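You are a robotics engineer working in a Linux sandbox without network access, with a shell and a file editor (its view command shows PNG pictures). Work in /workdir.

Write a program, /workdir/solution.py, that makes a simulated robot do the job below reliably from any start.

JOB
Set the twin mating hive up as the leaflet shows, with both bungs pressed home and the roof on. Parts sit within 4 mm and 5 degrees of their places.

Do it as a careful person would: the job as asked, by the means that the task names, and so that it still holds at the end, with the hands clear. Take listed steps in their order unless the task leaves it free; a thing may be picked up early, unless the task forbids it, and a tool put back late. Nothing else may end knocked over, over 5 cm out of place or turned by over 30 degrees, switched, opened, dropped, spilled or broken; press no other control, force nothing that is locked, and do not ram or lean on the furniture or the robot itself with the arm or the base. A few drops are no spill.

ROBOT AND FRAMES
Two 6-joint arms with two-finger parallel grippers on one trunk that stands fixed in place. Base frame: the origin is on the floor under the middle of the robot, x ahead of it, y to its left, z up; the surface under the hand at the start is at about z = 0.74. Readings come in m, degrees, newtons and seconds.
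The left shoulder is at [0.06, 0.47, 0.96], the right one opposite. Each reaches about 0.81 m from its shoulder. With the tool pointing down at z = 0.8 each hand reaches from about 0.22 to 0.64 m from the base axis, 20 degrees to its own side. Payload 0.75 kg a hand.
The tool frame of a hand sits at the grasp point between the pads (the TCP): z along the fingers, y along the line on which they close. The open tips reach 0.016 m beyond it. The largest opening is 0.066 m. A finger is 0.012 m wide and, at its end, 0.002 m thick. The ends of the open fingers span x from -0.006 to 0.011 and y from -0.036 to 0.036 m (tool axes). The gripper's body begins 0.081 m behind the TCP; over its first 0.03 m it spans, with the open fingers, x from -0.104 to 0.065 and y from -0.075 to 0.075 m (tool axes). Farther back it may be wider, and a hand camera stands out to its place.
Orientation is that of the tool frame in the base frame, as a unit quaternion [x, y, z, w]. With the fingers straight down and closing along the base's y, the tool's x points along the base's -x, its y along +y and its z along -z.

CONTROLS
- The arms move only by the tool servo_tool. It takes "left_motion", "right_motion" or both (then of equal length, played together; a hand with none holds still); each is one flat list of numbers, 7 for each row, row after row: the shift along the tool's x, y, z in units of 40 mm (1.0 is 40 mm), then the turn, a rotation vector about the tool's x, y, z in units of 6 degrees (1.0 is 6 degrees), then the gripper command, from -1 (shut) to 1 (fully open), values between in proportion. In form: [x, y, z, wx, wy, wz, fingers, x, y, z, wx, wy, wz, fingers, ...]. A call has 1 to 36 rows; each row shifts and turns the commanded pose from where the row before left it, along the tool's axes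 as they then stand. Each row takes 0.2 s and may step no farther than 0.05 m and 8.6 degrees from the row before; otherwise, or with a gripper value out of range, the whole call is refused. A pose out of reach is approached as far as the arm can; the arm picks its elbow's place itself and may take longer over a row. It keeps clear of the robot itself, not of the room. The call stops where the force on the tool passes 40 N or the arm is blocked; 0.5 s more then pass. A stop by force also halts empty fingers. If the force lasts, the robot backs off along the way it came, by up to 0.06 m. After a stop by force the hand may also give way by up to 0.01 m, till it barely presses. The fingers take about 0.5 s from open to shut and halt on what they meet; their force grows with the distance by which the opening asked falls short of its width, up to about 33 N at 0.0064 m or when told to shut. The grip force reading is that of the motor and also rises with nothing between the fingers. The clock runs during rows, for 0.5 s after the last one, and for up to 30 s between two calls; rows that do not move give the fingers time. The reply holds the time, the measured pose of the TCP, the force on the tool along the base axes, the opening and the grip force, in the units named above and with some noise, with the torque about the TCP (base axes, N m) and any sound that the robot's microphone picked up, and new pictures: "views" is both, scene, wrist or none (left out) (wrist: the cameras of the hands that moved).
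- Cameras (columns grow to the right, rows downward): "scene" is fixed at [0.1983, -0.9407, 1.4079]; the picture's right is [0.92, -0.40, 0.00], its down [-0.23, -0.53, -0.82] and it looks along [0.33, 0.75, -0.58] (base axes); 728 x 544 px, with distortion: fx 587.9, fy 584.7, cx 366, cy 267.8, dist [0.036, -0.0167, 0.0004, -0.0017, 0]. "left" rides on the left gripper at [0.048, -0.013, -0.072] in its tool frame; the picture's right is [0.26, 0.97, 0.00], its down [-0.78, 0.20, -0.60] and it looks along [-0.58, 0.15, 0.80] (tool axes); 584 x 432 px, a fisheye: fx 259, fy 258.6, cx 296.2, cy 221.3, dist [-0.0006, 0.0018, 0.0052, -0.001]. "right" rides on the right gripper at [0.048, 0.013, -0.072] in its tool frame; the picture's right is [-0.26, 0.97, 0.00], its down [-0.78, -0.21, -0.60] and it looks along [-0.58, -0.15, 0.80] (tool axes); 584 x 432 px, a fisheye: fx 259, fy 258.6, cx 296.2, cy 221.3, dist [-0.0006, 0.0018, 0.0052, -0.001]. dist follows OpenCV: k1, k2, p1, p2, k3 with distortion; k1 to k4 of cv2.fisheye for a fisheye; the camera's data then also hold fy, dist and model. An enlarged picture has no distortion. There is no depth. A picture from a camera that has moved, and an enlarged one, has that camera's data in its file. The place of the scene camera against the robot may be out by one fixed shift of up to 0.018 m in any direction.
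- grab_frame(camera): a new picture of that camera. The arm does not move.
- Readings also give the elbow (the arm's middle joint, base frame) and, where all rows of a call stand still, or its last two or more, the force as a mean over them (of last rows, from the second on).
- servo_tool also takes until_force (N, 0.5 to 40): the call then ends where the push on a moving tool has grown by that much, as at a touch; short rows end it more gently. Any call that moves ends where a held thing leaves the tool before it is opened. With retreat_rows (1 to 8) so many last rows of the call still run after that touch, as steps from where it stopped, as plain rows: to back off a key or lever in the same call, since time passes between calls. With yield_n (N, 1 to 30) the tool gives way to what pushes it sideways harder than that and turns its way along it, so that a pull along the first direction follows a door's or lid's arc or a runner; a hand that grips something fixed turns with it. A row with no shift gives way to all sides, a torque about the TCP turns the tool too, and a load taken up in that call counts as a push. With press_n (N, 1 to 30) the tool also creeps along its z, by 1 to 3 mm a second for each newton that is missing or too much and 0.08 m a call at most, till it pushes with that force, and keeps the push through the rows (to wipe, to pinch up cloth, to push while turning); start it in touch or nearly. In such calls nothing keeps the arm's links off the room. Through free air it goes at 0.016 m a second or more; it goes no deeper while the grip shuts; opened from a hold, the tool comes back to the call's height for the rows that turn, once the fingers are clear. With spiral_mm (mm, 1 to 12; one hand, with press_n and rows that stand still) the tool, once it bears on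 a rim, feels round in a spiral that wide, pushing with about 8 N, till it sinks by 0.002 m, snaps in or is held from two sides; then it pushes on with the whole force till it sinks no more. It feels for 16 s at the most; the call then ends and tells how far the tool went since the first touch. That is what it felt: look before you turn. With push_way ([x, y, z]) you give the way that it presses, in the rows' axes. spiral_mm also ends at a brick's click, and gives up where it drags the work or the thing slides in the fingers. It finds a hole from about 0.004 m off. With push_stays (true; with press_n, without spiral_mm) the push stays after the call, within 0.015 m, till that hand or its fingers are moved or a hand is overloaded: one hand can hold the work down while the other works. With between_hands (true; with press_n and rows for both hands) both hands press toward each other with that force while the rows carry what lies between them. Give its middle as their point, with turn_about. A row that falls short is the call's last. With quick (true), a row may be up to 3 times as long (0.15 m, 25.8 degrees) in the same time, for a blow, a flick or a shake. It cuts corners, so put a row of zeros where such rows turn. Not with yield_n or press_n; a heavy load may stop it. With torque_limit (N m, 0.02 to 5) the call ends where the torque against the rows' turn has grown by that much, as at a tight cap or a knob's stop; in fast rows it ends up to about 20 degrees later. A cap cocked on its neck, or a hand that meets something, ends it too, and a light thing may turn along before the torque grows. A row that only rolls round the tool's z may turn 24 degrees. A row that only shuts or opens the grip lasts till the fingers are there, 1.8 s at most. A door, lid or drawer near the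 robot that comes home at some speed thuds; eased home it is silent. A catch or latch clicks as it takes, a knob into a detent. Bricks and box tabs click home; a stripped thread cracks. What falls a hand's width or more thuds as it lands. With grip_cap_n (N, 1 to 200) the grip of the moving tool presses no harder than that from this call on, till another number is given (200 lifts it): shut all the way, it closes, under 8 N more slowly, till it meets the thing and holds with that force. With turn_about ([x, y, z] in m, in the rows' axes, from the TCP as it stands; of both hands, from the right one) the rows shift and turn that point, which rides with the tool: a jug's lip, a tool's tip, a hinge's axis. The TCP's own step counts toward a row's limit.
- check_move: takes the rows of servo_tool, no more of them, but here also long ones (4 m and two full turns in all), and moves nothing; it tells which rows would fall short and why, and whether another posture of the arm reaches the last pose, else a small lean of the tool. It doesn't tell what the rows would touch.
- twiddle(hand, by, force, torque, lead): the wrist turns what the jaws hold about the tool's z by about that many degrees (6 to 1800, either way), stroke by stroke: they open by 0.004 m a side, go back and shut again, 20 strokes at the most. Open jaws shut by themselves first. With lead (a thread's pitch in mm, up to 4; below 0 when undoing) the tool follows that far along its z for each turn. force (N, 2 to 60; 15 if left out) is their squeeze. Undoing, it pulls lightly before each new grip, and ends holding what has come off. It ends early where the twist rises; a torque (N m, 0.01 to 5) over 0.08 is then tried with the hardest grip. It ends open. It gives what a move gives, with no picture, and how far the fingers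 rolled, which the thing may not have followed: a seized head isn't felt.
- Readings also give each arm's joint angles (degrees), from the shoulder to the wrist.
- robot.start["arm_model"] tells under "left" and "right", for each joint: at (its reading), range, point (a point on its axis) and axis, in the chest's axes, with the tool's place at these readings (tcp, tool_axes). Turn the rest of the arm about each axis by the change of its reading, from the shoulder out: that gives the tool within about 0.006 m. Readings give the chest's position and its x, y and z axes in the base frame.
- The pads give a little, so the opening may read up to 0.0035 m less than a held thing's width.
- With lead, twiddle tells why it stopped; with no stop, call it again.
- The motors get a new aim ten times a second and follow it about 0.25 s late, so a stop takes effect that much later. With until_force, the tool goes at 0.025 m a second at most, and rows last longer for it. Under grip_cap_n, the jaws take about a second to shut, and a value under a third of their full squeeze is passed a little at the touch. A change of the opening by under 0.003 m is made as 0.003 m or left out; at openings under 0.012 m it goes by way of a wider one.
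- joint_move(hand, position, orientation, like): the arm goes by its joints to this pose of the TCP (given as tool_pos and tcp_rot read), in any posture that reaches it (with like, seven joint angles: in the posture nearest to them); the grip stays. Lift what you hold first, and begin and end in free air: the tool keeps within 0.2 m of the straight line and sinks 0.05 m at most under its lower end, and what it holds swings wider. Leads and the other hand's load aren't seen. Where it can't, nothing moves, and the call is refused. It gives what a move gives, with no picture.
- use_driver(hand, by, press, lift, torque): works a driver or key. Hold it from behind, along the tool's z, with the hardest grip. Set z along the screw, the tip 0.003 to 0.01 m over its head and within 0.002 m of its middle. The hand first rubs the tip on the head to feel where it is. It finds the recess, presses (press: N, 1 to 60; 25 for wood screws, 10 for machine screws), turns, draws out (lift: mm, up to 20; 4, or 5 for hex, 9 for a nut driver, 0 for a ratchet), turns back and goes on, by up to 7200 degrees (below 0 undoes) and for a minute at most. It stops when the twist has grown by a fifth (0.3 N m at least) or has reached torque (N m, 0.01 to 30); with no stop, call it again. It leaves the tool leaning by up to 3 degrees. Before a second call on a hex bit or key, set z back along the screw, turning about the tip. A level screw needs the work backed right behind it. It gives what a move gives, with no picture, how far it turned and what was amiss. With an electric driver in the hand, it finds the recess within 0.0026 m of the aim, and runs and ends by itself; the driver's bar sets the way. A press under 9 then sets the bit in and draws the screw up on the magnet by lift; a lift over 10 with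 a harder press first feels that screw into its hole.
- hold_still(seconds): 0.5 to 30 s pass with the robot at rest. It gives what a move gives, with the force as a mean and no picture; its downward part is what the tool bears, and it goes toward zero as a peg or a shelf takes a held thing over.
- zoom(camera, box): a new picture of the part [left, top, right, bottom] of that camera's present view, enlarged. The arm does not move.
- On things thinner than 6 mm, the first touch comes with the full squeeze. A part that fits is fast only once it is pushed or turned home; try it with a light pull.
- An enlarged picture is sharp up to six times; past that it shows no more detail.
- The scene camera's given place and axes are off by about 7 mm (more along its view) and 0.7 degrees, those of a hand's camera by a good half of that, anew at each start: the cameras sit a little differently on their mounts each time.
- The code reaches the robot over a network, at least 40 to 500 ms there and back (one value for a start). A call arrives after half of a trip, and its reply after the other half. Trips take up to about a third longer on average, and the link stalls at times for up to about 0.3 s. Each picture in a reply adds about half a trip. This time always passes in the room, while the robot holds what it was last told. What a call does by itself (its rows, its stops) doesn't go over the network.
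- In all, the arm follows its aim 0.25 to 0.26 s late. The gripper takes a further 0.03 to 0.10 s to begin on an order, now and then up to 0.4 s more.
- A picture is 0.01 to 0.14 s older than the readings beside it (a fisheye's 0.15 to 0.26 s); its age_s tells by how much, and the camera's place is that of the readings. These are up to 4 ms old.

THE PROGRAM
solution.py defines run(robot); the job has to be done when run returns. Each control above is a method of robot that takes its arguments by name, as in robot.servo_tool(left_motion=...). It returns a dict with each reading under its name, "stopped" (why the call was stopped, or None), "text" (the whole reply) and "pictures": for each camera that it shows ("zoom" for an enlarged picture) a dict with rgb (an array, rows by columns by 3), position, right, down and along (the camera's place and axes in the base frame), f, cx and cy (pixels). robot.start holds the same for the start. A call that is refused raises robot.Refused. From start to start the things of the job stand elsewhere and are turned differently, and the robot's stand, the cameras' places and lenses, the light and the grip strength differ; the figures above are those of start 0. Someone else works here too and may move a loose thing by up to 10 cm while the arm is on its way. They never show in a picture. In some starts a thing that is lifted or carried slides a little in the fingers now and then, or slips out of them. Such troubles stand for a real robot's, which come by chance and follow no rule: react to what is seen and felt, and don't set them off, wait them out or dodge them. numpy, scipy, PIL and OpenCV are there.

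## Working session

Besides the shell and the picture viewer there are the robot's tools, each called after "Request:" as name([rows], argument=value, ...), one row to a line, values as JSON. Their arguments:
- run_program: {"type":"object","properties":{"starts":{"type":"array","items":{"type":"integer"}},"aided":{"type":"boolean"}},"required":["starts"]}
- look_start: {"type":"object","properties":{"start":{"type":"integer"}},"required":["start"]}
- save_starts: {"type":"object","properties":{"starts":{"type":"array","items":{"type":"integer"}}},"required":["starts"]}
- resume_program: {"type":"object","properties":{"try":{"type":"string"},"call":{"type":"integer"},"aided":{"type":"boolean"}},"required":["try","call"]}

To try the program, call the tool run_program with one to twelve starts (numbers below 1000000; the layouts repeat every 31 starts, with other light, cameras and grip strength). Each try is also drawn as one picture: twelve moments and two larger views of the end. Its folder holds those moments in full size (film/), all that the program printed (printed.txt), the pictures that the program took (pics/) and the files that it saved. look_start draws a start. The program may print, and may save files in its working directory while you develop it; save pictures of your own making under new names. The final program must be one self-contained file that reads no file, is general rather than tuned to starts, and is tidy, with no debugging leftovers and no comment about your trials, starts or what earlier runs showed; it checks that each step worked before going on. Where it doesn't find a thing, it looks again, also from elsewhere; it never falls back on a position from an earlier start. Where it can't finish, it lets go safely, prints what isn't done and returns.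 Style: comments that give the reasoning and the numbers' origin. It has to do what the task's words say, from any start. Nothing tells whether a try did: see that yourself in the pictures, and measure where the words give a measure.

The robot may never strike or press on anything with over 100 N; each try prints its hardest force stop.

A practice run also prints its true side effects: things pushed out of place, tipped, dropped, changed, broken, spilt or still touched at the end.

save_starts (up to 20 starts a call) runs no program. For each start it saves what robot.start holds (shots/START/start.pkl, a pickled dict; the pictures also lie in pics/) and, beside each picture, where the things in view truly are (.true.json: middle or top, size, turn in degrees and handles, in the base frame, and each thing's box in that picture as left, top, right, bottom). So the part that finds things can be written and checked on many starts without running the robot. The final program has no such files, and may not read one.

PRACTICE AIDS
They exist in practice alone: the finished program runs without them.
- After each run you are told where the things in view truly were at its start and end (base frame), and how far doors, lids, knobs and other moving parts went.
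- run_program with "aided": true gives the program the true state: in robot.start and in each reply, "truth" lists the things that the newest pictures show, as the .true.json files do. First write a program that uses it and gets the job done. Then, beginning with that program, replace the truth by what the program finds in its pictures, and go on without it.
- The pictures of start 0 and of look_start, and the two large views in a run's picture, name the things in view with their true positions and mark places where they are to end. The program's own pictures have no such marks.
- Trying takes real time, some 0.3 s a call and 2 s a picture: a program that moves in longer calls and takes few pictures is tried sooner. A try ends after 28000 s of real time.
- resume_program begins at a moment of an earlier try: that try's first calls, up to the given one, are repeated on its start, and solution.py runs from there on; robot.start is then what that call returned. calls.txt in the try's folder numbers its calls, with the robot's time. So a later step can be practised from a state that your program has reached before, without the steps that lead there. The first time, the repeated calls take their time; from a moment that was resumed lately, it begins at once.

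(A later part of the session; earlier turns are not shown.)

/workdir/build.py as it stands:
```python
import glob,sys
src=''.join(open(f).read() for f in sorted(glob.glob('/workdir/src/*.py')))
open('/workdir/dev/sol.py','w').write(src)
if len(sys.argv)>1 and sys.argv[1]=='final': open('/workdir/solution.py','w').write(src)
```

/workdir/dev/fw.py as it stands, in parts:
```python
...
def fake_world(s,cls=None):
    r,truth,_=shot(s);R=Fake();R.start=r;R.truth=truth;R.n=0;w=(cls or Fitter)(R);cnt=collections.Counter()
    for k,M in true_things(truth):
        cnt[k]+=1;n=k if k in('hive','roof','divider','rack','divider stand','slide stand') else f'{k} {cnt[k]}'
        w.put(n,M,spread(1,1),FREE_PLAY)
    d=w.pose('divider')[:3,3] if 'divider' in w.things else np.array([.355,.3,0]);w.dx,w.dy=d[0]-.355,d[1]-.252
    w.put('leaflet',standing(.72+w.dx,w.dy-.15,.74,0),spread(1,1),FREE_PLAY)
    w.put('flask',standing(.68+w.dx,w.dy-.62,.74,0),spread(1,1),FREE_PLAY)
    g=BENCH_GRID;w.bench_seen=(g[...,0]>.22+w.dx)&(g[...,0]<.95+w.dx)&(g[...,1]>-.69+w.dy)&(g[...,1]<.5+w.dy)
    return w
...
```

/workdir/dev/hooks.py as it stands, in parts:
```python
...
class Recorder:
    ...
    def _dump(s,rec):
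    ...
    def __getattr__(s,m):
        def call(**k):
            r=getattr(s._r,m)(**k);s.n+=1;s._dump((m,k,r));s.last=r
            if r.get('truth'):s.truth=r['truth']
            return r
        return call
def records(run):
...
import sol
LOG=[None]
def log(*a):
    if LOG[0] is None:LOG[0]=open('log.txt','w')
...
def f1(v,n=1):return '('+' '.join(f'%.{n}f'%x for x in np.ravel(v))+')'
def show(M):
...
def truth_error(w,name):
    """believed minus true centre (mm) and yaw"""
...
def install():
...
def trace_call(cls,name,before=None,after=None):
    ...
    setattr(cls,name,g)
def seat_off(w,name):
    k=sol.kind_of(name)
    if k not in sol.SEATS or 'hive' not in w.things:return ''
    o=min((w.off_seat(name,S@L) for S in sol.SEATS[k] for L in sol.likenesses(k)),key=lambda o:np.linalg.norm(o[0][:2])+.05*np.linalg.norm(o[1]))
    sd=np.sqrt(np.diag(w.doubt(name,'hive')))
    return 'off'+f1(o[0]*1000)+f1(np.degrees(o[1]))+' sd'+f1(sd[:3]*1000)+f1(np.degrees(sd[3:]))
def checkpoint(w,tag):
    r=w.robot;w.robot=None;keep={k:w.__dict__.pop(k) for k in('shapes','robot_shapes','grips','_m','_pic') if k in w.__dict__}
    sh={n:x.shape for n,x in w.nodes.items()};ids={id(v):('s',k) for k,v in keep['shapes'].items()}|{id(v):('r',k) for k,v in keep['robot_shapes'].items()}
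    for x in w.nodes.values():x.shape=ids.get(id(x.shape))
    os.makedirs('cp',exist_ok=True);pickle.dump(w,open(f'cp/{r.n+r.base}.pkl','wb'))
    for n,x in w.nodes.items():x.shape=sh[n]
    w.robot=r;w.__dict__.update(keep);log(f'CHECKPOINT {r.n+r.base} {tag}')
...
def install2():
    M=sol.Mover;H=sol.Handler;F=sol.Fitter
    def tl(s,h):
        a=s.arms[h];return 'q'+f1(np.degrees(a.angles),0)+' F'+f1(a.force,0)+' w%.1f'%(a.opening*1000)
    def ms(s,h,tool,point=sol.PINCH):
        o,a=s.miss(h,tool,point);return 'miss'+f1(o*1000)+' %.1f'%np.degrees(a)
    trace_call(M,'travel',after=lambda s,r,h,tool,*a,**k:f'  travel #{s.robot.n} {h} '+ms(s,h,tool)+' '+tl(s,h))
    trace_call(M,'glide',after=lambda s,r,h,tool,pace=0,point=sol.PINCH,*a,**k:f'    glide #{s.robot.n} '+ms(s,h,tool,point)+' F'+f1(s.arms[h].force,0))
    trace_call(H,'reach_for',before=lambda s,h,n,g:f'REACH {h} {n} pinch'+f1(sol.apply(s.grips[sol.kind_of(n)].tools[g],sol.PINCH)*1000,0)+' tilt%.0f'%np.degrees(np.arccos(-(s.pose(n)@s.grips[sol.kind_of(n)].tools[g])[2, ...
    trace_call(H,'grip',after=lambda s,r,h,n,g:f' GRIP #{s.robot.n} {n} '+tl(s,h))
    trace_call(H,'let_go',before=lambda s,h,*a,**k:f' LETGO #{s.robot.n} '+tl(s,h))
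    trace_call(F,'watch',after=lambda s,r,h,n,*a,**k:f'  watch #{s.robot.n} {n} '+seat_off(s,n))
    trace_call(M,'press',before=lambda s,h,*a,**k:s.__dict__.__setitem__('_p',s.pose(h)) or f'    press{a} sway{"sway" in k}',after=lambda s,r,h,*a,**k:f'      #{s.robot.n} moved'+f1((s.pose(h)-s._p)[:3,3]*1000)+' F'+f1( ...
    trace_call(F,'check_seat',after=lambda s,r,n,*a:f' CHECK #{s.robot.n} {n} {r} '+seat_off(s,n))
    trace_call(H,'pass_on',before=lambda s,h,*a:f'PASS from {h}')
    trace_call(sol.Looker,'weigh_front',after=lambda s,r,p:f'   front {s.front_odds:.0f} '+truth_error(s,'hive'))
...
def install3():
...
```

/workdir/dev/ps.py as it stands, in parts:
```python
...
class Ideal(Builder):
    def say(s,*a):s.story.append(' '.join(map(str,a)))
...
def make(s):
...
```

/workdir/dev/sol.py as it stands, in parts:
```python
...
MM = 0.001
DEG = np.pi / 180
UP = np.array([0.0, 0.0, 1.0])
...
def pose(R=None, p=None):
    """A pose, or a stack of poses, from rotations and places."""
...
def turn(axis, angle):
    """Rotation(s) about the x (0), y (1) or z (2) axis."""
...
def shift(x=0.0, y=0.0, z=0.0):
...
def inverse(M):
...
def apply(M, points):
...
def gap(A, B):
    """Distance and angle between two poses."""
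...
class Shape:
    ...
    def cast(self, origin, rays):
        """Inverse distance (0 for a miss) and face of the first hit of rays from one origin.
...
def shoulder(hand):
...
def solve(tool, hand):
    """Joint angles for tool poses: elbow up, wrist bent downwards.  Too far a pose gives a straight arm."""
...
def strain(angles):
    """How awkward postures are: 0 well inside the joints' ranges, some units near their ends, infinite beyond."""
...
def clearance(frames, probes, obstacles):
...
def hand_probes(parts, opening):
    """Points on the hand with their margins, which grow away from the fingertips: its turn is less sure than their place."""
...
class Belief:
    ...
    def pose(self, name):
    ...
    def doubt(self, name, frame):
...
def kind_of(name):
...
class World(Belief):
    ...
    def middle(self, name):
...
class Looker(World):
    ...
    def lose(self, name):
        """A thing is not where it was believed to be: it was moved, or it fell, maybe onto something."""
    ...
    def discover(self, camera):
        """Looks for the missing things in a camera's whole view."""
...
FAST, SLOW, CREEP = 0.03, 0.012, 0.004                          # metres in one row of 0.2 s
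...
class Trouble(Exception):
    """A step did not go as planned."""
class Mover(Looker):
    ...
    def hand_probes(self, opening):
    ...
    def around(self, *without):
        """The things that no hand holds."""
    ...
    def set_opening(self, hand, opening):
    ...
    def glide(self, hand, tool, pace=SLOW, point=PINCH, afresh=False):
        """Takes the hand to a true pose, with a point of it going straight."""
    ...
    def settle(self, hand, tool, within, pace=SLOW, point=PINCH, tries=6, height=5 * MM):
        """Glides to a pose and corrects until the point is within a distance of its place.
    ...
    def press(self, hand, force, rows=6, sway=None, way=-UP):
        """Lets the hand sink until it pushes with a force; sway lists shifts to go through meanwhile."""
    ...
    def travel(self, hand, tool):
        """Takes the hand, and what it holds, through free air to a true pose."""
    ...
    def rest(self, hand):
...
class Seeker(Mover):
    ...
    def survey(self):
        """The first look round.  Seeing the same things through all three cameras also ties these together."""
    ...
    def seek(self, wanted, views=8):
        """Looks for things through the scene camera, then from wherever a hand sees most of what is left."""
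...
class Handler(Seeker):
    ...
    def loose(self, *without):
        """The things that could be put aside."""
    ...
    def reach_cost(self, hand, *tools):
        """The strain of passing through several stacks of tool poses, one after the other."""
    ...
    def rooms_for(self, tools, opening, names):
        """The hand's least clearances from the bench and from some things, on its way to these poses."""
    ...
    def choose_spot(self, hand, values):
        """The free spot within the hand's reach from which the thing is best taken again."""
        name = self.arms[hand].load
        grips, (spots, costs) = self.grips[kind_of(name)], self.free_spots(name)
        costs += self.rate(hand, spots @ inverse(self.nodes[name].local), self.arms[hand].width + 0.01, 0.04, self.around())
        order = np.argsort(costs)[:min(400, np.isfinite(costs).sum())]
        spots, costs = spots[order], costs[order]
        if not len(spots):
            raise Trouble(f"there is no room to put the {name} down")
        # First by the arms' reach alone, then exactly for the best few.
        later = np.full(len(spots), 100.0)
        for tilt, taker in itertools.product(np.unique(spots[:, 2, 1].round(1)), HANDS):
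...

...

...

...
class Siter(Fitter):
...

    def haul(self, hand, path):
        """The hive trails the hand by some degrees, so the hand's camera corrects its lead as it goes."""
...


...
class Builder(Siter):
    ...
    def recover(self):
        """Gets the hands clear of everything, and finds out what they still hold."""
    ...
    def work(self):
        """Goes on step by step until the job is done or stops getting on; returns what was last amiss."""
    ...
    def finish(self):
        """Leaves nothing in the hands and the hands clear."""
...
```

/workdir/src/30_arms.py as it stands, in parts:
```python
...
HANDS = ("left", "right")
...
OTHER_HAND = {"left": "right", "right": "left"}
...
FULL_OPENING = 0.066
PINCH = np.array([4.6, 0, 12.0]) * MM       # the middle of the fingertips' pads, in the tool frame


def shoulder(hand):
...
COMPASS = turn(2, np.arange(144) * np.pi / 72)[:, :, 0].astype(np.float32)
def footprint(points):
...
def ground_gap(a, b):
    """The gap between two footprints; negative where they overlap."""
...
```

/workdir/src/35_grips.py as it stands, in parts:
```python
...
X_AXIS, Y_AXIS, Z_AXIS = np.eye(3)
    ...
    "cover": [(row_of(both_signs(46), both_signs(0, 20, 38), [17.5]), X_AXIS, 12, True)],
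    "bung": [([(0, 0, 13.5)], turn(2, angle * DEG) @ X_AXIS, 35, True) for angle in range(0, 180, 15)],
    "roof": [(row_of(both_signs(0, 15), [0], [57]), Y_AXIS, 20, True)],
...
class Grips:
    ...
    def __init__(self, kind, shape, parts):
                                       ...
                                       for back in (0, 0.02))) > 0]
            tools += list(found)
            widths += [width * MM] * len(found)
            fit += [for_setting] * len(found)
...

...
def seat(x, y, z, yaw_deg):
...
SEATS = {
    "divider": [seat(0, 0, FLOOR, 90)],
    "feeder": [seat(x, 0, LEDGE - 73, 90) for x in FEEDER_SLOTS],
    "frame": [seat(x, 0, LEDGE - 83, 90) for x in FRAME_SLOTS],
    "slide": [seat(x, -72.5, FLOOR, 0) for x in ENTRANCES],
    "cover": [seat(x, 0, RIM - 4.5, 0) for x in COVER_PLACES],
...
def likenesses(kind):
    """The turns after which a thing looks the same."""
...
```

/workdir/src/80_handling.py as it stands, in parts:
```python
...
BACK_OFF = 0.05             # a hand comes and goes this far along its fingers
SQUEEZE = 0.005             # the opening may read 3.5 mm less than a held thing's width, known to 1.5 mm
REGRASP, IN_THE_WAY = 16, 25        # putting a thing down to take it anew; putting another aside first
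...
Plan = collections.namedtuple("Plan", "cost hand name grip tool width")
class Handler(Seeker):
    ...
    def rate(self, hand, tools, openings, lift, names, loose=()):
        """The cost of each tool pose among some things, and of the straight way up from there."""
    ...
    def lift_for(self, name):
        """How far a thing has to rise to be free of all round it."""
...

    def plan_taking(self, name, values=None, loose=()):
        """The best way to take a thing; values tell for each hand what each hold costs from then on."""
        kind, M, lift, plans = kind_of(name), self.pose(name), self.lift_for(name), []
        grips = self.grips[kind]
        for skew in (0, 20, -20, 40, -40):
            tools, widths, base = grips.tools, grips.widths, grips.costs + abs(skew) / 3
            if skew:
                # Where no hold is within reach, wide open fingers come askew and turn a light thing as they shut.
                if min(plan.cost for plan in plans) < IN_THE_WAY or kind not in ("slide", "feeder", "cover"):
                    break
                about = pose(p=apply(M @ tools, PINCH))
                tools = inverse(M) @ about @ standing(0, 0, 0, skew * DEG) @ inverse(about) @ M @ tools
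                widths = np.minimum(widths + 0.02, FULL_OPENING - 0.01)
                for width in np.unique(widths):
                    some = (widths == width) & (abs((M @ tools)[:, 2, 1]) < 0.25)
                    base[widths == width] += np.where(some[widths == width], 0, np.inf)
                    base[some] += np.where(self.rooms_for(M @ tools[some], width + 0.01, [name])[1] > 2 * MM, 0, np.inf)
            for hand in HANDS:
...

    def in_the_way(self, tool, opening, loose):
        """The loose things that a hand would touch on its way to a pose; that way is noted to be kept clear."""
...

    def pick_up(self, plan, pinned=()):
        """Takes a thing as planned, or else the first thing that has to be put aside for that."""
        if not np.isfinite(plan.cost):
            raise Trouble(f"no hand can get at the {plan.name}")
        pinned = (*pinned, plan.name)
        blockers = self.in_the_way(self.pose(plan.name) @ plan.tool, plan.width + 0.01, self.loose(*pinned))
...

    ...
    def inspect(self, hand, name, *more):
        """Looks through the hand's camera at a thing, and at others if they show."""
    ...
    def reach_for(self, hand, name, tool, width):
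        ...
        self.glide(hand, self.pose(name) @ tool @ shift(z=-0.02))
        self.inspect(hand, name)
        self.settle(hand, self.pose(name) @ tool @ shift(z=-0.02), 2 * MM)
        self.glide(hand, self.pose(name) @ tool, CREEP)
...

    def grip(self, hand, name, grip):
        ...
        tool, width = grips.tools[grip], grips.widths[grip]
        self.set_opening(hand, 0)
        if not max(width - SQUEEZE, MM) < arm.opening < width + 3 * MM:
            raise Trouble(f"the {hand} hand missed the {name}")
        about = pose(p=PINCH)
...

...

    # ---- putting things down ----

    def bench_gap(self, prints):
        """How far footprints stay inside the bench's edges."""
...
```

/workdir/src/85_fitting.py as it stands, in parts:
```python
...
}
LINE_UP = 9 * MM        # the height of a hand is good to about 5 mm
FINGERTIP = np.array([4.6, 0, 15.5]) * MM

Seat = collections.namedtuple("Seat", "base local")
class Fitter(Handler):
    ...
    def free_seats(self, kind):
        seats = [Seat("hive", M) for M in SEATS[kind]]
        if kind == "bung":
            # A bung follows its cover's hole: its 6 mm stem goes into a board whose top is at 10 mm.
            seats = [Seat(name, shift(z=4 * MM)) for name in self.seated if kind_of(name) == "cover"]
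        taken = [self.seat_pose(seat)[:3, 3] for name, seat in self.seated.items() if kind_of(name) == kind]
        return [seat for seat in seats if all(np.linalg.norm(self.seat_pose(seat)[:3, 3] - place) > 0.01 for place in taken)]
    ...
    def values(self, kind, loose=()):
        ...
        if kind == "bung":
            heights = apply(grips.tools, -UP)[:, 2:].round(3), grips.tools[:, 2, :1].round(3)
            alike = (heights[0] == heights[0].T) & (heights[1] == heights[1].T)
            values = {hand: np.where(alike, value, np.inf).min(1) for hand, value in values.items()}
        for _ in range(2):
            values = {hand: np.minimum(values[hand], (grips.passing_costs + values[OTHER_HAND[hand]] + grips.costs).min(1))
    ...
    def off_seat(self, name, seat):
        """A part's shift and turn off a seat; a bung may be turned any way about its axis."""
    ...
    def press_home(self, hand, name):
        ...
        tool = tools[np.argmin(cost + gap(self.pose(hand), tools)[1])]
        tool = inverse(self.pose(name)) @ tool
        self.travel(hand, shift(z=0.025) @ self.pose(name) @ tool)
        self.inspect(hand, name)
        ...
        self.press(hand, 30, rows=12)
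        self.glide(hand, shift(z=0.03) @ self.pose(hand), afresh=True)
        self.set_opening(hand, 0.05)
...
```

```bash
cd /workdir && sed -i 's/standing(.68+w.dx,w.dy-.62/standing(.885+w.dx,w.dy-.6/' dev/fw.py && cd dev && export OMP_NUM_THREADS=1 && (O=/workdir/v/a.png timeout 560 python ps.py 0 2 3 4 5 > /tmp/ps1.txt 2>&1 & O=/workdir/v/b.png timeout 560 python ps.py 7 9 10 11 14 > /tmp/ps2.txt 2>&1; wait; cat /tmp/ps1.txt /tmp/ps2.txt)
```

```text
0 None 48s L:feeder1[2] down(0.35 0.18) R:cover2[4] down(0.71 -0.52) L:cover1[4] down(0.62 0.39) DRAGr12(0.40 -0.04)-179 L:divider[1] set71 L:feeder1[2] set60 L:feeder2[5] set49 L:frame4[1] set76 L:frame3[2] set54 L:frame2[2] set59 L:frame1[3] set59 R:slide2[11] pass set104 R:slide1[12] pass set66 L:cover1[2] set56 R:cover2[2] set106 R:bung1[1] set80 R:bung2[3] set60 R:roof[1] set80
2 None 46s L:cover1[4] down(0.39 0.39) L:feeder2[3] down(0.72 0.41) R:cover2[7] down(0.34 -0.57) DRAGr19(0.40 0.06)-95 L:divider[1] set89 L:feeder1[2] set84 L:feeder2[4] set60 L:frame2[1] set67 L:frame3[1] set97 L:frame1[2] set75 L:frame4[3] set79 R:slide1[10] pass set89 R:slide2[22s] pass set121 R:cover2[2] set53 L:cover1[2] set96 R:bung2[1] set57 R:bung1[4] set52 R:roof[1] set51
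3 None 32s R:cover2[4] down(0.37 -0.43) DRAGl5(0.57 0.04)-114 L:divider[2] set60 L:feeder2[4] set56 L:feeder1[4] set55 L:frame4[2] set57 L:frame3[3] set54 L:frame2[4] set57 L:frame1[5] set57 R:slide2[10] pass set76 R:slide1[15] pass set92 L:cover1[2] set59 R:cover2[11] pass set70 R:bung1[2] set50 R:roof[1] down(0.51 -0.38) R:bung2[22] down(0.35 -0.05) L:bung2[2] set58 R:roof[1] set48
4 None 32s L:cover2[4] down(0.38 0.59) DRAGl6(0.48 0.06)-122 L:divider[2] set60 L:feeder2[2] set61 L:feeder1[3] set62 L:frame4[2] set77 L:frame3[2] set65 L:frame2[2] set62 L:frame1[2] set57 L:slide2[5] set112 R:slide1[12] pass set103 L:cover2[2] set68 L:cover1[2] set91 R:bung1[3] set54 R:bung2[19] down(0.27 0.00) L:bung2[2] set49 R:roof[4] set75
5 FAILED 16s L:divider[3] set51 L:feeder1[3] set72 L:feeder2[12] pass set78 L:frame4[2] set58 L:frame3[4] set53 L:frame2[9] set47 L:frame1[12] pass set58 R:slide1[11] pass set86 TROUBLE no hand can get at the slide 2 !! TROUBLE no hand can get at the slide 2 !! TROUBLE no hand can get at the slide 2 !! TROUBLE no hand can get at the slide 2
7 FAILED 28s R:cover2[5] down(0.72 -0.51) L:cover1[5] down(0.72 0.43) DRAGr13(0.39 0.07)-90 L:divider[1] set92 L:feeder1[2] set92 L:feeder2[3] set67 L:frame3[1] set71 L:frame4[1] set101 L:frame1[1] set78 L:frame2[2] set68 R:slide1[9] pass set87 TROUBLE no hand can get at the slide 2 !! TROUBLE no hand can get at the slide 2 !! TROUBLE no hand can get at the slide 2 !! TROUBLE no hand can get at the slide 2
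9 FAILED 37s L:cover1[4] down(0.40 0.55) R:cover2[5] down(0.34 -0.39) DRAGl14(0.45 0.05)-170 L:divider[1] set82 L:feeder1[2] set63 L:feeder2[3] set65 L:frame4[1] set60 L:frame3[1] set93 L:frame1[2] set59 L:frame2[2] set57 R:slide2[10] pass set89 R:slide1[14] pass set123 L:cover1[2] set84 R:cover2[2] set85 R:bung1[1] set55 TROUBLE no hand can get at the bung 2 !! TROUBLE no hand can get at the bung 2 !! TROUBLE no hand can get at the bung 2 !! TROUBLE no hand can get at the bung 2
10 FAILED 22s L:divider[2] set57 L:feeder1[3] set60 L:feeder2[12] pass set60 L:frame4[1] set60 L:frame3[3] set59 L:frame2[5] set55 L:frame1[14] set48 R:slide1[10] pass set91 R:slide2[10] pass set57 L:cover2[2] set55 L:cover1[2] set58 R:bung2[18] down(0.39 -0.02) L:bung2[2] set50 TROUBLE no hand can get at the bung 1 !! TROUBLE no hand can get at the bung 1 !! TROUBLE no hand can get at the bung 1 !! TROUBLE no hand can get at the bung 1
11 None 45s R:cover2[3] down(0.58 -0.26) L:cover1[4] down(0.33 0.39) DRAGr16(0.39 -0.07)-119 L:divider[1] set64 L:feeder2[3] set61 R:feeder1[3] set104 L:frame4[1] set68 L:frame3[2] set56 L:frame2[3] set60 L:frame1[3] set58 R:slide1[1] set94 R:slide2[10] pass set100 R:cover2[2] set80 L:cover1[2] set90 R:bung2[1] set54 R:bung1[1] set104 R:roof[1] set65
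14 FAILED 39s L:cover1[4] down(0.52 0.59) L:cover2[5] down(0.32 0.24) DRAGl17(0.39 0.02)178 L:divider[1] set87 L:feeder1[2] set78 L:feeder2[3] set67 L:frame4[1] set66 L:frame1[1] set87 L:frame3[1] set63 L:frame2[2] set59 R:slide1[10] pass set93 R:slide2[17] TROUBLE there is no room to put the slide 2 down !! TROUBLE there is no room to put the slide 2 down !! TROUBLE there is no room to put the slide 2 down !! TROUBLE there is no room to put the slide 2 down
```

```bash
cd /workdir/dev && cat > t21.py <<'E'
from ps import *
for s,n in((9,'bung 2'),(10,'bung 1'),(3,'bung 2'),(5,'slide 2'),(7,'slide 2')):
    w=make(s);g=w.grips[kind_of(n)];T=w.pose(n)@g.tools;h=min(HANDS,key=lambda h:np.linalg.norm(w.pose(n)[:3,3]-shoulder(h)))
    q=solve(T,h);ok=np.isfinite(strain(q));rc=w.reach_cost(h,T,shift(z=.025)@T,T@shift(z=-BACK_OFF));room=np.array([w.rooms_for(T[i:i+1],g.widths[i]+.01,w.around(n))[:,0] if ok[i] else np.zeros(len(w.around(n))+1) for i in range(len(T))])
    print(s,n,h,f1(w.pose(n)[:3,3],3),ok.sum(),np.isfinite(rc).sum())
    for i in sorted(np.flatnonzero(ok),key=lambda i:-room[i].min())[:5]:print('  ',f1(np.degrees(q[i]),0),'tilt%.0f'%np.degrees(np.arccos(-T[i,2,2])),'up%.1f'%T[i,2,0],'%.1f'%rc[i],f1(room[i].min()*1000),(['bench']+w.around(n))[room[i].argmin()])
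E
OMP_NUM_THREADS=1 python t21.py
```

```text
9 bung 2 right (0.692 -0.171 0.740) 2 2
   (16 68 64 123 40 -140) tilt75 up-1.0 3.1 (-26.9) bench
   (16 66 64 112 34 49) tilt68 up0.9 2.5 (-57.5) bench
10 bung 1 left (0.699 0.157 0.740) 2 2
   (-32 68 66 141 34 -152) tilt75 up-1.0 2.9 (-26.9) bench
   (-32 66 65 131 26 38) tilt68 up0.9 2.4 (-57.5) bench
3 bung 2 right (0.717 -0.166 0.740) 5 3
   (24 68 45 9 23 -12) tilt45 up-0.7 3.2 (-1.0) roof
   (24 66 48 11 21 166) tilt45 up0.7 5.5 (-22.4) roof
   (23 66 63 162 17 -165) tilt67 up-0.9 inf (-25.5) roof
   (29 67 62 -139 21 -33) tilt68 up0.9 3.3 (-57.5) bench
   (23 67 64 163 19 14) tilt68 up0.9 inf (-57.5) bench
5 slide 2 right (0.718 -0.089 0.743) 14 13
   (21 67 58 103 27 -35) tilt65 up-0.1 2.7 (-17.9) bench
   (22 66 60 106 27 142) tilt65 up0.1 2.4 (-19.0) bench
   (24 65 63 127 21 -57) tilt66 up-0.2 2.5 (-21.1) bench
   (25 64 65 130 21 120) tilt66 up0.2 2.4 (-22.8) bench
   (27 64 67 158 19 -86) tilt68 up-0.2 3.7 (-24.9) bench
7 slide 2 right (0.695 -0.178 0.743) 12 12
   (10 67 67 121 46 -74) tilt77 up-0.4 2.8 (-43.7) bench
   (11 67 69 123 47 104) tilt77 up0.4 2.6 (-47.3) bench
   (12 67 72 137 47 -87) tilt80 up-0.4 2.5 (-49.0) bench
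   (11 68 68 123 46 -76) tilt77 up-0.4 3.0 (-50.3) bench
   (13 67 73 138 47 91) tilt80 up0.4 2.5 (-52.8) bench
```

```bash
cd /workdir && cat > dev/ed.py <<'E'
def sub(f,a,b):
    f='/workdir/src/'+f if '/' not in f else f
    s=open(f).read();assert s.count(a)==1,(f,s.count(a),a);open(f,'w').write(s.replace(a,b))
def between(f,a,b,new):
    f='/workdir/src/'+f if '/' not in f else f
    s=open(f).read();i=s.index(a);j=s.index(b,i+1) if b else len(s);open(f,'w').write(s[:i]+new+s[j:])
E
cd dev && python - <<'E'
from ed import *
sub('35_grips.py','''[([(0, 0, 13.5)], turn(2, angle * DEG) @ X_AXIS, 35, True) for angle in range(0, 180, 15)],''','''[([(0, 0, 13.5)], X_AXIS, 35, True)],''')
sub('35_grips.py','''            tools += list(found)
''','''            if kind == "bung":
                found = (likenesses(kind)[:, None] @ found[found[:, 0, 1] > 0]).reshape(-1, 4, 4)
            tools += list(found)
''')
sub('85_fitting.py','''            heights = apply(grips.tools, -UP)[:, 2:].round(3), grips.tools[:, 2, :1].round(3)
            alike = (heights[0] == heights[0].T) & (heights[1] == heights[1].T)
            values = {hand: np.where(alike, value, np.inf).min(1) for hand, value in values.items()}
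''','''            values = {hand: np.resize(value.reshape(len(likenesses(kind)), -1).min(0), len(value)) for hand, value in values.items()}
''')
between('80_handling.py','    def plan_taking(','    def in_the_way(','''    def plan_taking(self, name, values=None, loose=()):
        """The best way to take a thing; values tell for each hand what each hold costs from then on."""
        grips, M, lift, plans = self.grips[kind_of(name)], self.pose(name), self.lift_for(name), []
        for hand in HANDS:
            cost = grips.costs + (0 if values is None else values[hand])
            some = np.flatnonzero(np.isfinite(cost))
            cost[some] += self.rate(hand, M @ grips.tools[some], grips.widths[some] + 0.01, lift, self.around(name), loose)
            # A hold that was used on this thing before has not done the job.
            for plan in self.tried:
                if (plan.hand, plan.name) == (hand, name):
                    distance, angle = gap(plan.tool, grips.tools)
                    cost += 3 * np.exp(-distance / 0.03 - angle / (30 * DEG))
            best = np.argmin(cost)
            plans.append(Plan(cost[best], hand, name, best, grips.tools[best], grips.widths[best]))
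        return min(plans, key=lambda plan: plan.cost)

''')
sub('80_handling.py','''        if not np.isfinite(plan.cost):
            raise Trouble(f"no hand can get at the {plan.name}")
''','''        if not np.isfinite(plan.cost):
            return self.draw_out(plan.name)
''')
sub('80_handling.py','''    # ---- putting things down ----
''','''    # ---- with a fingertip ----

    def touch_down(self, hand, name, tool, force):
        """Sets the shut fingers down on a thing, at a pose in its frame."""
        self.set_opening(hand, 0)
        self.travel(hand, shift(z=0.03) @ self.pose(name) @ tool)
        self.inspect(hand, name)
        self.settle(hand, shift(z=LINE_UP) @ self.pose(name) @ tool, 2 * MM, point=FINGERTIP)
        self.glide(hand, self.pose(name) @ tool, CREEP, FINGERTIP)
        self.press(hand, force, rows=12)

    def draw_out(self, name):
        """Draws a thing that no hand can take over the bench by a fingertip: nearer, and into the open."""
        count, rng, shape, M = 30000, self.rng, self.nodes[name].shape, self.pose(name)
        # The tip bears on its top near the middle, so that it does not tip over.
        eye = self.middle(name) + UP
        rays = np.c_[rng.normal(size=(count, 2)) * 0.006, -np.ones(count)]
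        nearness = shape.cast(apply(inverse(M), eye), rays @ M[:3, :3])[0]
        rays, count = rays[nearness > 0], np.sum(nearness > 0)
        R = (turn(2, rng.uniform(-np.pi, np.pi, count)) @ turn(1, np.pi - rng.uniform(0, 62 * DEG, count))
             @ turn(2, rng.choice((0, np.pi), count) + rng.normal(size=count) * 15 * DEG))
        tools = pose(R) @ pose(p=-FINGERTIP)
        tools[:, :3, 3] += eye + rays / nearness[nearness > 0, None] + 3 * MM * UP

        pulls = np.c_[COMPASS[::6], np.zeros(len(COMPASS) // 6)][:, :3] * 0.07
        ways = np.maximum(self.footprint(name) + pulls @ COMPASS.T, self.footprint(name))
        gaps = np.min([self.bench_gap(ways)] + [ground_gap(ways, self.footprint(other)) for other in self.around(name)], axis=0)
        plans = []
        for hand in HANDS:
            cost = self.rate(hand, tools, 0, 0.02, self.around(name)) + np.linalg.norm(rays[:, :2], axis=1) / 0.004
            best = np.argsort(cost)[:30]
            for pull, room in zip(pulls, gaps):
                total = (cost[best] + 2 * self.rate(hand, pose(p=pull) @ tools[best], 0, 0.02, self.around(name))
                         + max(0.02 - room, 0) / 0.005 + rng.uniform(0, 1))
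                plans.append((total.min(), hand, tools[best[np.argmin(total)]], pull))
        cost, hand, tool, pull = min(plans, key=lambda plan: plan[0])
        if not np.isfinite(cost):
            raise Trouble(f"no hand can get at the {name}")
        self.rest(OTHER_HAND[hand])
        self.touch_down(hand, name, inverse(M) @ tool, 3)
        self.press(hand, 3, sway=np.outer(np.linspace(0, 1, 20), pull))
        self.glide(hand, shift(z=0.03) @ self.pose(hand), afresh=True)
        self.set_opening(hand, FULL_OPENING)
        self.lose(name)
        self.discover(hand)

    # ---- putting things down ----
''')
sub('85_fitting.py','''LINE_UP = 9 * MM        # the height of a hand is good to about 5 mm
FINGERTIP = np.array([4.6, 0, 15.5]) * MM
''','')
sub('80_handling.py','''SQUEEZE = 0.005 ''','''LINE_UP = 9 * MM            # the height of a hand is good to about 5 mm
SQUEEZE = 0.005 ''')
sub('30_arms.py','''PINCH = np.array([4.6, 0, 12.0]) * MM       # the middle of the fingertips' pads, in the tool frame
''','''PINCH = np.array([4.6, 0, 12.0]) * MM       # the middle of the fingertips' pads, in the tool frame
FINGERTIP = np.array([4.6, 0, 15.5]) * MM
''')
between('85_fitting.py','''        tool = inverse(self.pose(name)) @ tool
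        self.travel''','''        self.glide(hand, shift(z=0.03) @ self.pose(hand), afresh=True)''','''        self.touch_down(hand, name, inverse(self.pose(name)) @ tool, 30)
''')
sub('85_fitting.py','''        self.set_opening(hand, 0)
        self.inspect(hand, name)
        tilts''','''        self.inspect(hand, name)
        tilts''')
sub('80_handling.py','np.c_[COMPASS[::6], np.zeros(len(COMPASS) // 6)][:, :3] * 0.07','COMPASS[::6] * 0.07')
# hooks
between('/workdir/dev/hooks.py','def seat_off(','def checkpoint(','''def seat_off(w,name):
    k=sol.kind_of(name)
    if k not in sol.SEATS or 'hive' not in w.things or name not in w.things:return ''
    seats=[sol.Seat('hive',S@L) for S in sol.SEATS[k] for L in sol.likenesses(k)[:2]] if k!='bung' else [sol.Seat(n,sol.shift(z=.004)) for n in w.seated if 'cover' in n]
    if not seats:return ''
    o,b=min(((w.off_seat(name,S),S.base) for S in seats),key=lambda o:np.linalg.norm(o[0][0][:2])+.05*np.linalg.norm(o[0][1]))
    sd=np.sqrt(np.diag(w.doubt(name,b)))
    return 'off'+f1(o[0]*1000)+f1(np.degrees(o[1]))+' sd'+f1(sd[:3]*1000)+f1(np.degrees(sd[3:]))
''')
between('/workdir/dev/hooks.py',"    trace_call(H,'reach_for'","    trace_call(H,'grip'",'''    trace_call(H,'reach_for',before=lambda s,h,n,g,wd:f'REACH #{s.robot.n} {h} {n} pinch'+f1(sol.apply(g,sol.PINCH)*1000,0)+' w%.0f'%(wd*1000)+' tilt%.0f'%np.degrees(np.arccos(-(s.pose(n)@g)[2,2]))+' '+truth_error(s,n))
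''')
sub('/workdir/dev/hooks.py',"""    trace_call(H,'pass_on',""","""    trace_call(F,'check_seat',before=lambda s,n,*a:f'  (before check '+seat_off(s,n)[:40])
    trace_call(F,'set_in',before=lambda s,h,n,seat:f'SET {h} {n} '+f1(seat.local[:3,3]*1000,0)+' t=%.0f'%s.robot.last.get('t',0))
    trace_call(H,'put_down',before=lambda s,h,*a:f'PUTDOWN {h} {s.arms[h].load}')
    trace_call(H,'draw_out',before=lambda s,n:f'DRAWOUT {n}')
    trace_call(H,'touch_down',before=lambda s,h,n,t,f:f' TOUCH {h} {n} tilt%.0f'%np.degrees(np.arccos(-(s.pose(n)@t)[2,2]))+f1(sol.apply(t,sol.FINGERTIP)*1000))
    trace_call(sol.Looker,'lose',before=lambda s,n:f' LOSE #{s.robot.n} {n} '+truth_error(s,n))
    trace_call(sol.Seeker,'seek',before=lambda s,w,*a:f'SEEK {w}')
    trace_call(sol.Siter,'plan_site',after=lambda s,r:f'SITE {len(r[0])} from '+show(r[0][0])+' to '+show(r[0][-1])+f' {r[1]}')
    trace_call(sol.Siter,'haul',before=lambda s,h,p:f'HAUL {h} {len(p)}',after=lambda s,r,h,p:' hauled '+show(s.pose('hive'))+truth_error(s,'hive'))
    f=sol.Builder.step
    def step(s):
        checkpoint(s,'step  real %.0f cpu %.0f'%(time.time()-T0,time.process_time()))
        try:return f(s)
        except (sol.Trouble,s.robot.Refused) as e:log(f'TROUBLE #{s.robot.n} {e}');raise
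    sol.Builder.step=step
    trace_call(H,'pass_on',""")
sub('/workdir/dev/hooks.py','LOG=[None]\n','LOG=[None];T0=time.time()\n')
sub('/workdir/dev/hooks.py',"s.n+=1;s._dump((m,k,r));s.last=r\n","s.n+=1;s._dump((m,k,r));s.last=r\n            for key in r:\n                if 'sound' in key or 'heard' in key:log(f'  SOUND #{s.n} {r[key]}')\n")
E
cd .. && python build.py && cd dev && OMP_NUM_THREADS=1 python t21.py | head -12; python - <<'E'
import sys;sys.path.insert(0,'/workdir/dev')
from hooks import *
import collections
c=collections.Counter()
for run in ('014_start10','018_start13','020_start13'):
    for m,k,r in records(run):
        for key in r:c[key]+=1
print(dict(c))
E
```

```text
9 bung 2 right (0.692 -0.171 0.740) 43 39
   (26 64 48 -8 31 12) tilt38 up-0.6 1.9 (0.8) hive
   (27 61 58 -17 17 21) tilt45 up-0.7 2.4 (-1.2) roof
   (23 65 47 13 32 -21) tilt38 up-0.6 2.1 (-3.4) roof
   (31 63 55 -44 26 -120) tilt45 up0.7 1.6 (-6.9) hive
   (30 67 42 -24 39 39) tilt38 up-0.6 2.9 (-7.1) hive
10 bung 1 left (0.699 0.157 0.740) 22 22
   (-26 64 52 0 19 -0) tilt45 up-0.7 2.6 (-8.7) hive
   (-31 64 57 62 18 -73) tilt53 up-0.8 2.9 (-8.8) hive
   (-21 64 62 -104 18 115) tilt60 up-0.9 2.8 (-8.9) hive
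   (-22 64 57 -62 17 72) tilt53 up-0.8 2.9 (-9.0) hive
   (-22 66 49 -32 26 42) tilt45 up-0.7 2.3 (-9.1) hive
{'stopped': 532, 'text': 532, 't': 307, 'left_tool_pos': 307, 'left_tcp_rot': 307, 'left_wrist_force': 307, 'left_wrist_torque': 307, 'left_grip_width': 307, 'left_gripper_force': 307, 'left_joint angles': 307, 'left_elbow': 307, 'right_tool_pos': 307, 'right_tcp_rot': 307, 'right_wrist_force': 307, 'right_wrist_torque': 307, 'right_grip_width': 307, 'right_gripper_force': 307, 'right_joint angles': 307, 'right_elbow': 307, 'chest position': 307, 'chest axes': 307, 'truth': 532, 'pictures': 532, 'arm_model': 3, 'left_mean force': 284, 'right_mean force': 284, "left joints allow a turn about the tool's z of": 248, "right joints allow a turn about the tool's z of": 57, '1.00 times; it has an f, cx and cy of its own': 2, '2.30 times; it has an f, cx and cy of its own': 1, '3.09 times; it has an f, cx and cy of its own': 1, '4.87 times; it has an f, cx and cy of its own': 1, '5.57 times; it has an f, cx and cy of its own': 1, '6.00 times; it has an f, cx and cy of its own': 19, '2.01 times; it has an f, cx and cy of its own': 1, '2.71 times; it has an f, cx and cy of its own': 1, '4.37 times; it has an f, cx and cy of its own': 1, '3.94 times; it has an f, cx and cy of its own': 1, '3.65 times; it has an f, cx and cy of its own': 1, '5.95 times; it has an f, cx and cy of its own': 3, '5.96 times; it has an f, cx and cy of its own': 1, '5.94 times; it has an f, cx and cy of its own': 22, '0.99 times; it has an f, cx and cy of its own': 130, '3.52 times; it has an f, cx and cy of its own': 1, '3.15 times; it has an f, cx and cy of its own': 1, '5.93 times; it has an f, cx and cy of its own': 17, '6.01 times; it has an f, cx and cy of its own': 4, '5.97 times; it has an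 f, cx and cy of its own': 8, '3.04 times; it has an f, cx and cy of its own': 1, '3.27 times; it has an f, cx and cy of its own': 1, '4.66 times; it has an f, cx and cy of its own': 1, '5.46 times; it has an f, cx and cy of its own': 1, '2.38 times; it has an f, cx and cy of its own': 1, '3.84 times; it has an f, cx and cy of its own': 1, '6.02 times; it has an f, cx and cy of its own': 1, '4.55 times; it has an f, cx and cy of its own': 1}
```

```bash
cd /workdir/dev && python - <<'E'
from ed import *
sub('80_handling.py','''        costs += self.rate(hand, spots @ inverse(self.nodes[name].local), self.arms[hand].width + 0.01, 0.04, self.around())
''','''        # A thing that was taken from a higher place may have to drop the last bit, as the hand meets the bench first.
        held, opening = inverse(self.nodes[name].local), self.arms[hand].width + 0.01
        drops = np.clip(-clearance(spots @ held, self.hand_probes(opening), []), 0, 0.025)
        spots[:, 2, 3] += drops
        costs += drops / (3 * MM) + self.rate(hand, spots @ held, opening, 0.04, self.around())
''')
sub('/workdir/dev/hooks.py',"""if 'sound' in key or 'heard' in key:log(f'  SOUND #{s.n} {r[key]}')""","""if not(key in('stopped','text','t','truth','pictures') or key.startswith(('left','right','chest')) or 'times;' in key) or 'out of reach' in key:log(f'  NOTE #{s.n} {key}: {r[key]}')
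            if r.get('stopped'):log(f'  STOP #{s.n}',r['stopped'])""")
sub('/workdir/dev/ps.py',"    def haul(","""    def touch_down(s,h,n,t,f):super().touch_down(h,n,t,f);s._t=n
    def press(s,h,f,rows=0,sway=None):
        if sway is not None:s.nodes[s._t].local=pose(p=sway[-1])@s.nodes[s._t].local;s.say('DRAW',s._t,f1(sway[-1],2))
    def lose(s,n):pass
    def discover(s,c):pass
    def haul(""")
E
cd .. && python build.py && cat > solution.py <<'E'
import os;os.environ['OMP_NUM_THREADS']='1'
import sys;sys.path.insert(0,'/workdir/dev')
from sol import *
from hooks import *
import sol,resource
def main(robot):
    k=int(os.getcwd().split('start')[-1]);w=Builder(robot);w.survey();log('MISSING',list(w.missing))
    if k==7:
        checkpoint(w,'surveyed')
        n=max(('slide 1','slide 2'),key=lambda n:w.pose(n)[0,3])
        for _ in range(2):
            p=w.plan_taking(n,None,w.loose(n));log('PLAN',p.cost,p.hand)
            if p.cost<20:break
            w.draw_out(n);log('NOW',n in w.things,show(w.pose(n)))
            if n in w.missing:w.seek([n])
    elif k==0:
        for _ in range(16):
            if w.sited:break
            try:w.step()
            except Trouble:w.recover()
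    else:
        for kind in ('divider','feeder','frame','slide'):del sol.SEATS[kind]
        w.sited=True;sol.PATIENCE=8;log('RESULT',w.work())
    checkpoint(w,'end');w.finish();log('MEM',resource.getrusage(0).ru_maxrss/1e3)
def run(robot):
    install();install2();install3();main(Recorder(robot))
E
```

```text
(no output)
```

Request:
run_program(starts=[7,0,1,8], aided=true)

```text
start 7: the program ran to its end; ended at 196 s after 61 calls; force stops 0; side effects: none; picture: runs/021_start7/film.png
truly, at the start (base frame, m): twin mating hive middle [0.56, -0.05, 0.797], turned -90.0 degrees; divider middle [0.405, 0.302, 0.8], turned 0.0 degrees; mini frame middle [0.58, 0.307, 0.799], turned 0.0 degrees; mini frame middle [0.58, 0.259, 0.799], turned 0.0 degrees; mini frame middle [0.58, 0.211, 0.799], turned 0.0 degrees; mini frame middle [0.58, 0.163, 0.799], turned 0.0 degrees; mini feeder middle [0.523, 0.407, 0.78], turned -12.0 degrees; queen guard slide middle [0.298, -0.18, 0.752], turned 147.0 degrees; inner cover middle [0.383, 0.074, 0.752], turned 16.0 degrees; mini feeder middle [0.347, 0.41, 0.78], turned -14.0 degrees; queen guard slide middle [0.706, -0.206, 0.744], turned 22.0 degrees; inner cover middle [0.388, -0.108, 0.752], turned -9.0 degrees; mating hive roof middle [0.46, -0.442, 0.775], turned -144.0 degrees; cork bung middle [0.606, -0.242, 0.749], turned -60.0 degrees; cork bung middle [0.684, -0.367, 0.749], turned -35.0 degrees
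truly, at the end (base frame, m): twin mating hive middle [0.553, -0.032, 0.797], turned -90.0 degrees; divider middle [0.405, 0.302, 0.8], turned 0.0 degrees; mini frame middle [0.58, 0.307, 0.799], turned 0.0 degrees; mini frame middle [0.58, 0.259, 0.799], turned 0.0 degrees; mini frame middle [0.58, 0.211, 0.799], turned 0.0 degrees; mini frame middle [0.58, 0.163, 0.799], turned 0.0 degrees; mini feeder middle [0.523, 0.407, 0.78], turned -12.0 degrees; queen guard slide middle [0.298, -0.18, 0.752], turned 147.0 degrees; inner cover middle [0.383, 0.074, 0.752], turned 16.0 degrees; mini feeder middle [0.347, 0.41, 0.78], turned -14.0 degrees; queen guard slide middle [0.721, -0.245, 0.752], turned 21.0 degrees; inner cover middle [0.388, -0.108, 0.752], turned -9.0 degrees; mating hive roof middle [0.46, -0.442, 0.775], turned -144.0 degrees; cork bung middle [0.602, -0.237, 0.75], turned -59.0 degrees; cork bung middle [0.686, -0.377, 0.75], turned -34.0 degrees; comb section middle [0.369, 0.972, 0.794], turned -89.0 degrees

start 0: the program ran to its end; ended at 222 s after 83 calls; force stops 0; side effects: none; picture: runs/021_start0/film.png
truly, at the start (base frame, m): twin mating hive middle [0.577, -0.148, 0.797], turned -179.0 degrees; divider middle [0.355, 0.252, 0.8], turned 0.0 degrees; mini frame middle [0.53, 0.257, 0.799], turned 0.0 degrees; mini frame middle [0.53, 0.209, 0.799], turned 0.0 degrees; mini frame middle [0.53, 0.161, 0.799], turned 0.0 degrees; mini frame middle [0.53, 0.113, 0.799], turned 0.0 degrees; mini feeder middle [0.525, 0.022, 0.78], turned -8.0 degrees; queen guard slide middle [0.279, -0.362, 0.744], turned -120.0 degrees; inner cover middle [0.343, 0.035, 0.752], turned 10.0 degrees; mini feeder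 middle [0.373, 0.373, 0.78], turned -30.0 degrees; queen guard slide middle [0.375, -0.311, 0.758], turned 58.0 degrees; inner cover middle [0.324, -0.194, 0.752], turned 1.0 degrees; mating hive roof middle [0.436, -0.508, 0.775], turned 10.0 degrees; cork bung middle [0.563, -0.297, 0.749], turned -156.0 degrees; cork bung middle [0.64, -0.279, 0.749], turned -169.0 degrees
truly, at the end (base frame, m): twin mating hive middle [0.398, -0.146, 0.797], turned -179.0 degrees; divider middle [0.355, 0.252, 0.8], turned 0.0 degrees; mini frame middle [0.53, 0.257, 0.799], turned 0.0 degrees; mini frame middle [0.53, 0.209, 0.799], turned 0.0 degrees; mini frame middle [0.53, 0.161, 0.799], turned 0.0 degrees; mini frame middle [0.53, 0.113, 0.799], turned 0.0 degrees; mini feeder middle [0.525, 0.022, 0.78], turned -8.0 degrees; queen guard slide middle [0.279, -0.362, 0.744], turned -120.0 degrees; inner cover middle [0.343, 0.035, 0.752], turned 10.0 degrees; mini feeder middle [0.373, 0.373, 0.78], turned -30.0 degrees; queen guard slide middle [0.375, -0.311, 0.758], turned 58.0 degrees; inner cover middle [0.707, -0.471, 0.752], turned 32.0 degrees; mating hive roof middle [0.436, -0.508, 0.775], turned 10.0 degrees; cork bung middle [0.563, -0.297, 0.749], turned -156.0 degrees; cork bung middle [0.64, -0.279, 0.749], turned -169.0 degrees; comb section middle [0.319, 0.922, 0.794], turned -89.0 degrees

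start 1: the program ran to its end; ended at 389 s after 162 calls; force stops 0; side effects: none; picture: runs/021_start1/film.png
truly, at the start (base frame, m): twin mating hive middle [0.493, -0.088, 0.797], turned -90.0 degrees; divider middle [0.355, 0.252, 0.8], turned 0.0 degrees; mini frame middle [0.53, 0.257, 0.799], turned 0.0 degrees; mini frame middle [0.53, 0.209, 0.799], turned 0.0 degrees; mini frame middle [0.53, 0.161, 0.799], turned 0.0 degrees; mini frame middle [0.53, 0.113, 0.799], turned 0.0 degrees; mini feeder middle [0.456, 0.392, 0.78], turned -158.0 degrees; queen guard slide middle [0.519, -0.266, 0.744], turned -12.0 degrees; inner cover middle [0.308, -0.001, 0.752], turned 174.0 degrees; mini feeder middle [0.342, 0.178, 0.78], turned -32.0 degrees; queen guard slide middle [0.571, -0.315, 0.744], turned 144.0 degrees; inner cover middle [0.332, -0.182, 0.752], turned 0.0 degrees; mating hive roof middle [0.417, -0.534, 0.775], turned -82.0 degrees; cork bung middle [0.415, -0.334, 0.749], turned -167.0 degrees
truly, at the end (base frame, m): twin mating hive middle [0.495, -0.087, 0.797], turned -90.0 degrees; divider middle [0.355, 0.252, 0.8], turned 0.0 degrees; mini frame middle [0.53, 0.257, 0.799], turned 0.0 degrees; mini frame middle [0.53, 0.209, 0.799], turned 0.0 degrees; mini frame middle [0.53, 0.161, 0.799], turned 0.0 degrees; mini frame middle [0.53, 0.113, 0.799], turned 0.0 degrees; mini feeder middle [0.456, 0.392, 0.78], turned -158.0 degrees; queen guard slide middle [0.519, -0.266, 0.744], turned -12.0 degrees; inner cover middle [0.506, -0.146, 0.862], turned 90.0 degrees; mini feeder middle [0.342, 0.178, 0.78], turned -32.0 degrees; queen guard slide middle [0.555, -0.329, 0.744], turned 143.0 degrees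; inner cover middle [0.505, -0.024, 0.862], turned 90.0 degrees; mating hive roof middle [0.417, -0.534, 0.775], turned -82.0 degrees; cork bung middle [0.506, -0.146, 0.865], turned -120.0 degrees; comb section middle [0.319, 0.922, 0.794], turned -89.0 degrees; comb section middle [0.401, 0.922, 0.794], turned -90.0 degrees

start 8: the program ran to its end; ended at 164 s after 70 calls; force stops 0; side effects: none; picture: runs/021_start8/film.png
truly, at the start (base frame, m): twin mating hive middle [0.505, 0.013, 0.797], turned -89.0 degrees; divider middle [0.355, 0.352, 0.8], turned 0.0 degrees; mini frame middle [0.53, 0.357, 0.799], turned 0.0 degrees; mini frame middle [0.53, 0.309, 0.799], turned 0.0 degrees; mini frame middle [0.53, 0.261, 0.799], turned 0.0 degrees; mini frame middle [0.53, 0.213, 0.799], turned 0.0 degrees; mini feeder middle [0.377, 0.255, 0.78], turned 135.0 degrees; queen guard slide middle [0.446, -0.255, 0.744], turned 53.0 degrees; inner cover middle [0.328, 0.08, 0.752], turned 2.0 degrees; mini feeder middle [0.483, 0.439, 0.78], turned -38.0 degrees; queen guard slide middle [0.633, -0.123, 0.744], turned 12.0 degrees; inner cover middle [0.31, -0.09, 0.752], turned 5.0 degrees; mating hive roof middle [0.401, -0.425, 0.775], turned 171.0 degrees; cork bung middle [0.454, -0.195, 0.749], turned 180.0 degrees; cork bung middle [0.713, -0.228, 0.749], turned -7.0 degrees
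truly, at the end (base frame, m): twin mating hive middle [0.505, 0.013, 0.797], turned -89.0 degrees; divider middle [0.355, 0.352, 0.8], turned 0.0 degrees; mini frame middle [0.53, 0.357, 0.799], turned 0.0 degrees; mini frame middle [0.53, 0.309, 0.799], turned 0.0 degrees; mini frame middle [0.53, 0.261, 0.799], turned 0.0 degrees; mini frame middle [0.53, 0.213, 0.799], turned 0.0 degrees; mini feeder middle [0.377, 0.255, 0.78], turned 135.0 degrees; queen guard slide middle [0.446, -0.255, 0.744], turned 53.0 degrees; inner cover middle [0.328, 0.08, 0.752], turned 2.0 degrees; mini feeder middle [0.483, 0.439, 0.78], turned -38.0 degrees; queen guard slide middle [0.633, -0.123, 0.744], turned 12.0 degrees; inner cover middle [0.3, -0.075, 0.752], turned -5.0 degrees; mating hive roof middle [0.401, -0.425, 0.775], turned 171.0 degrees; cork bung middle [0.454, -0.195, 0.749], turned 180.0 degrees; cork bung middle [0.713, -0.228, 0.749], turned -7.0 degrees; comb section middle [0.319, 1.022, 0.794], turned -89.0 degrees
```

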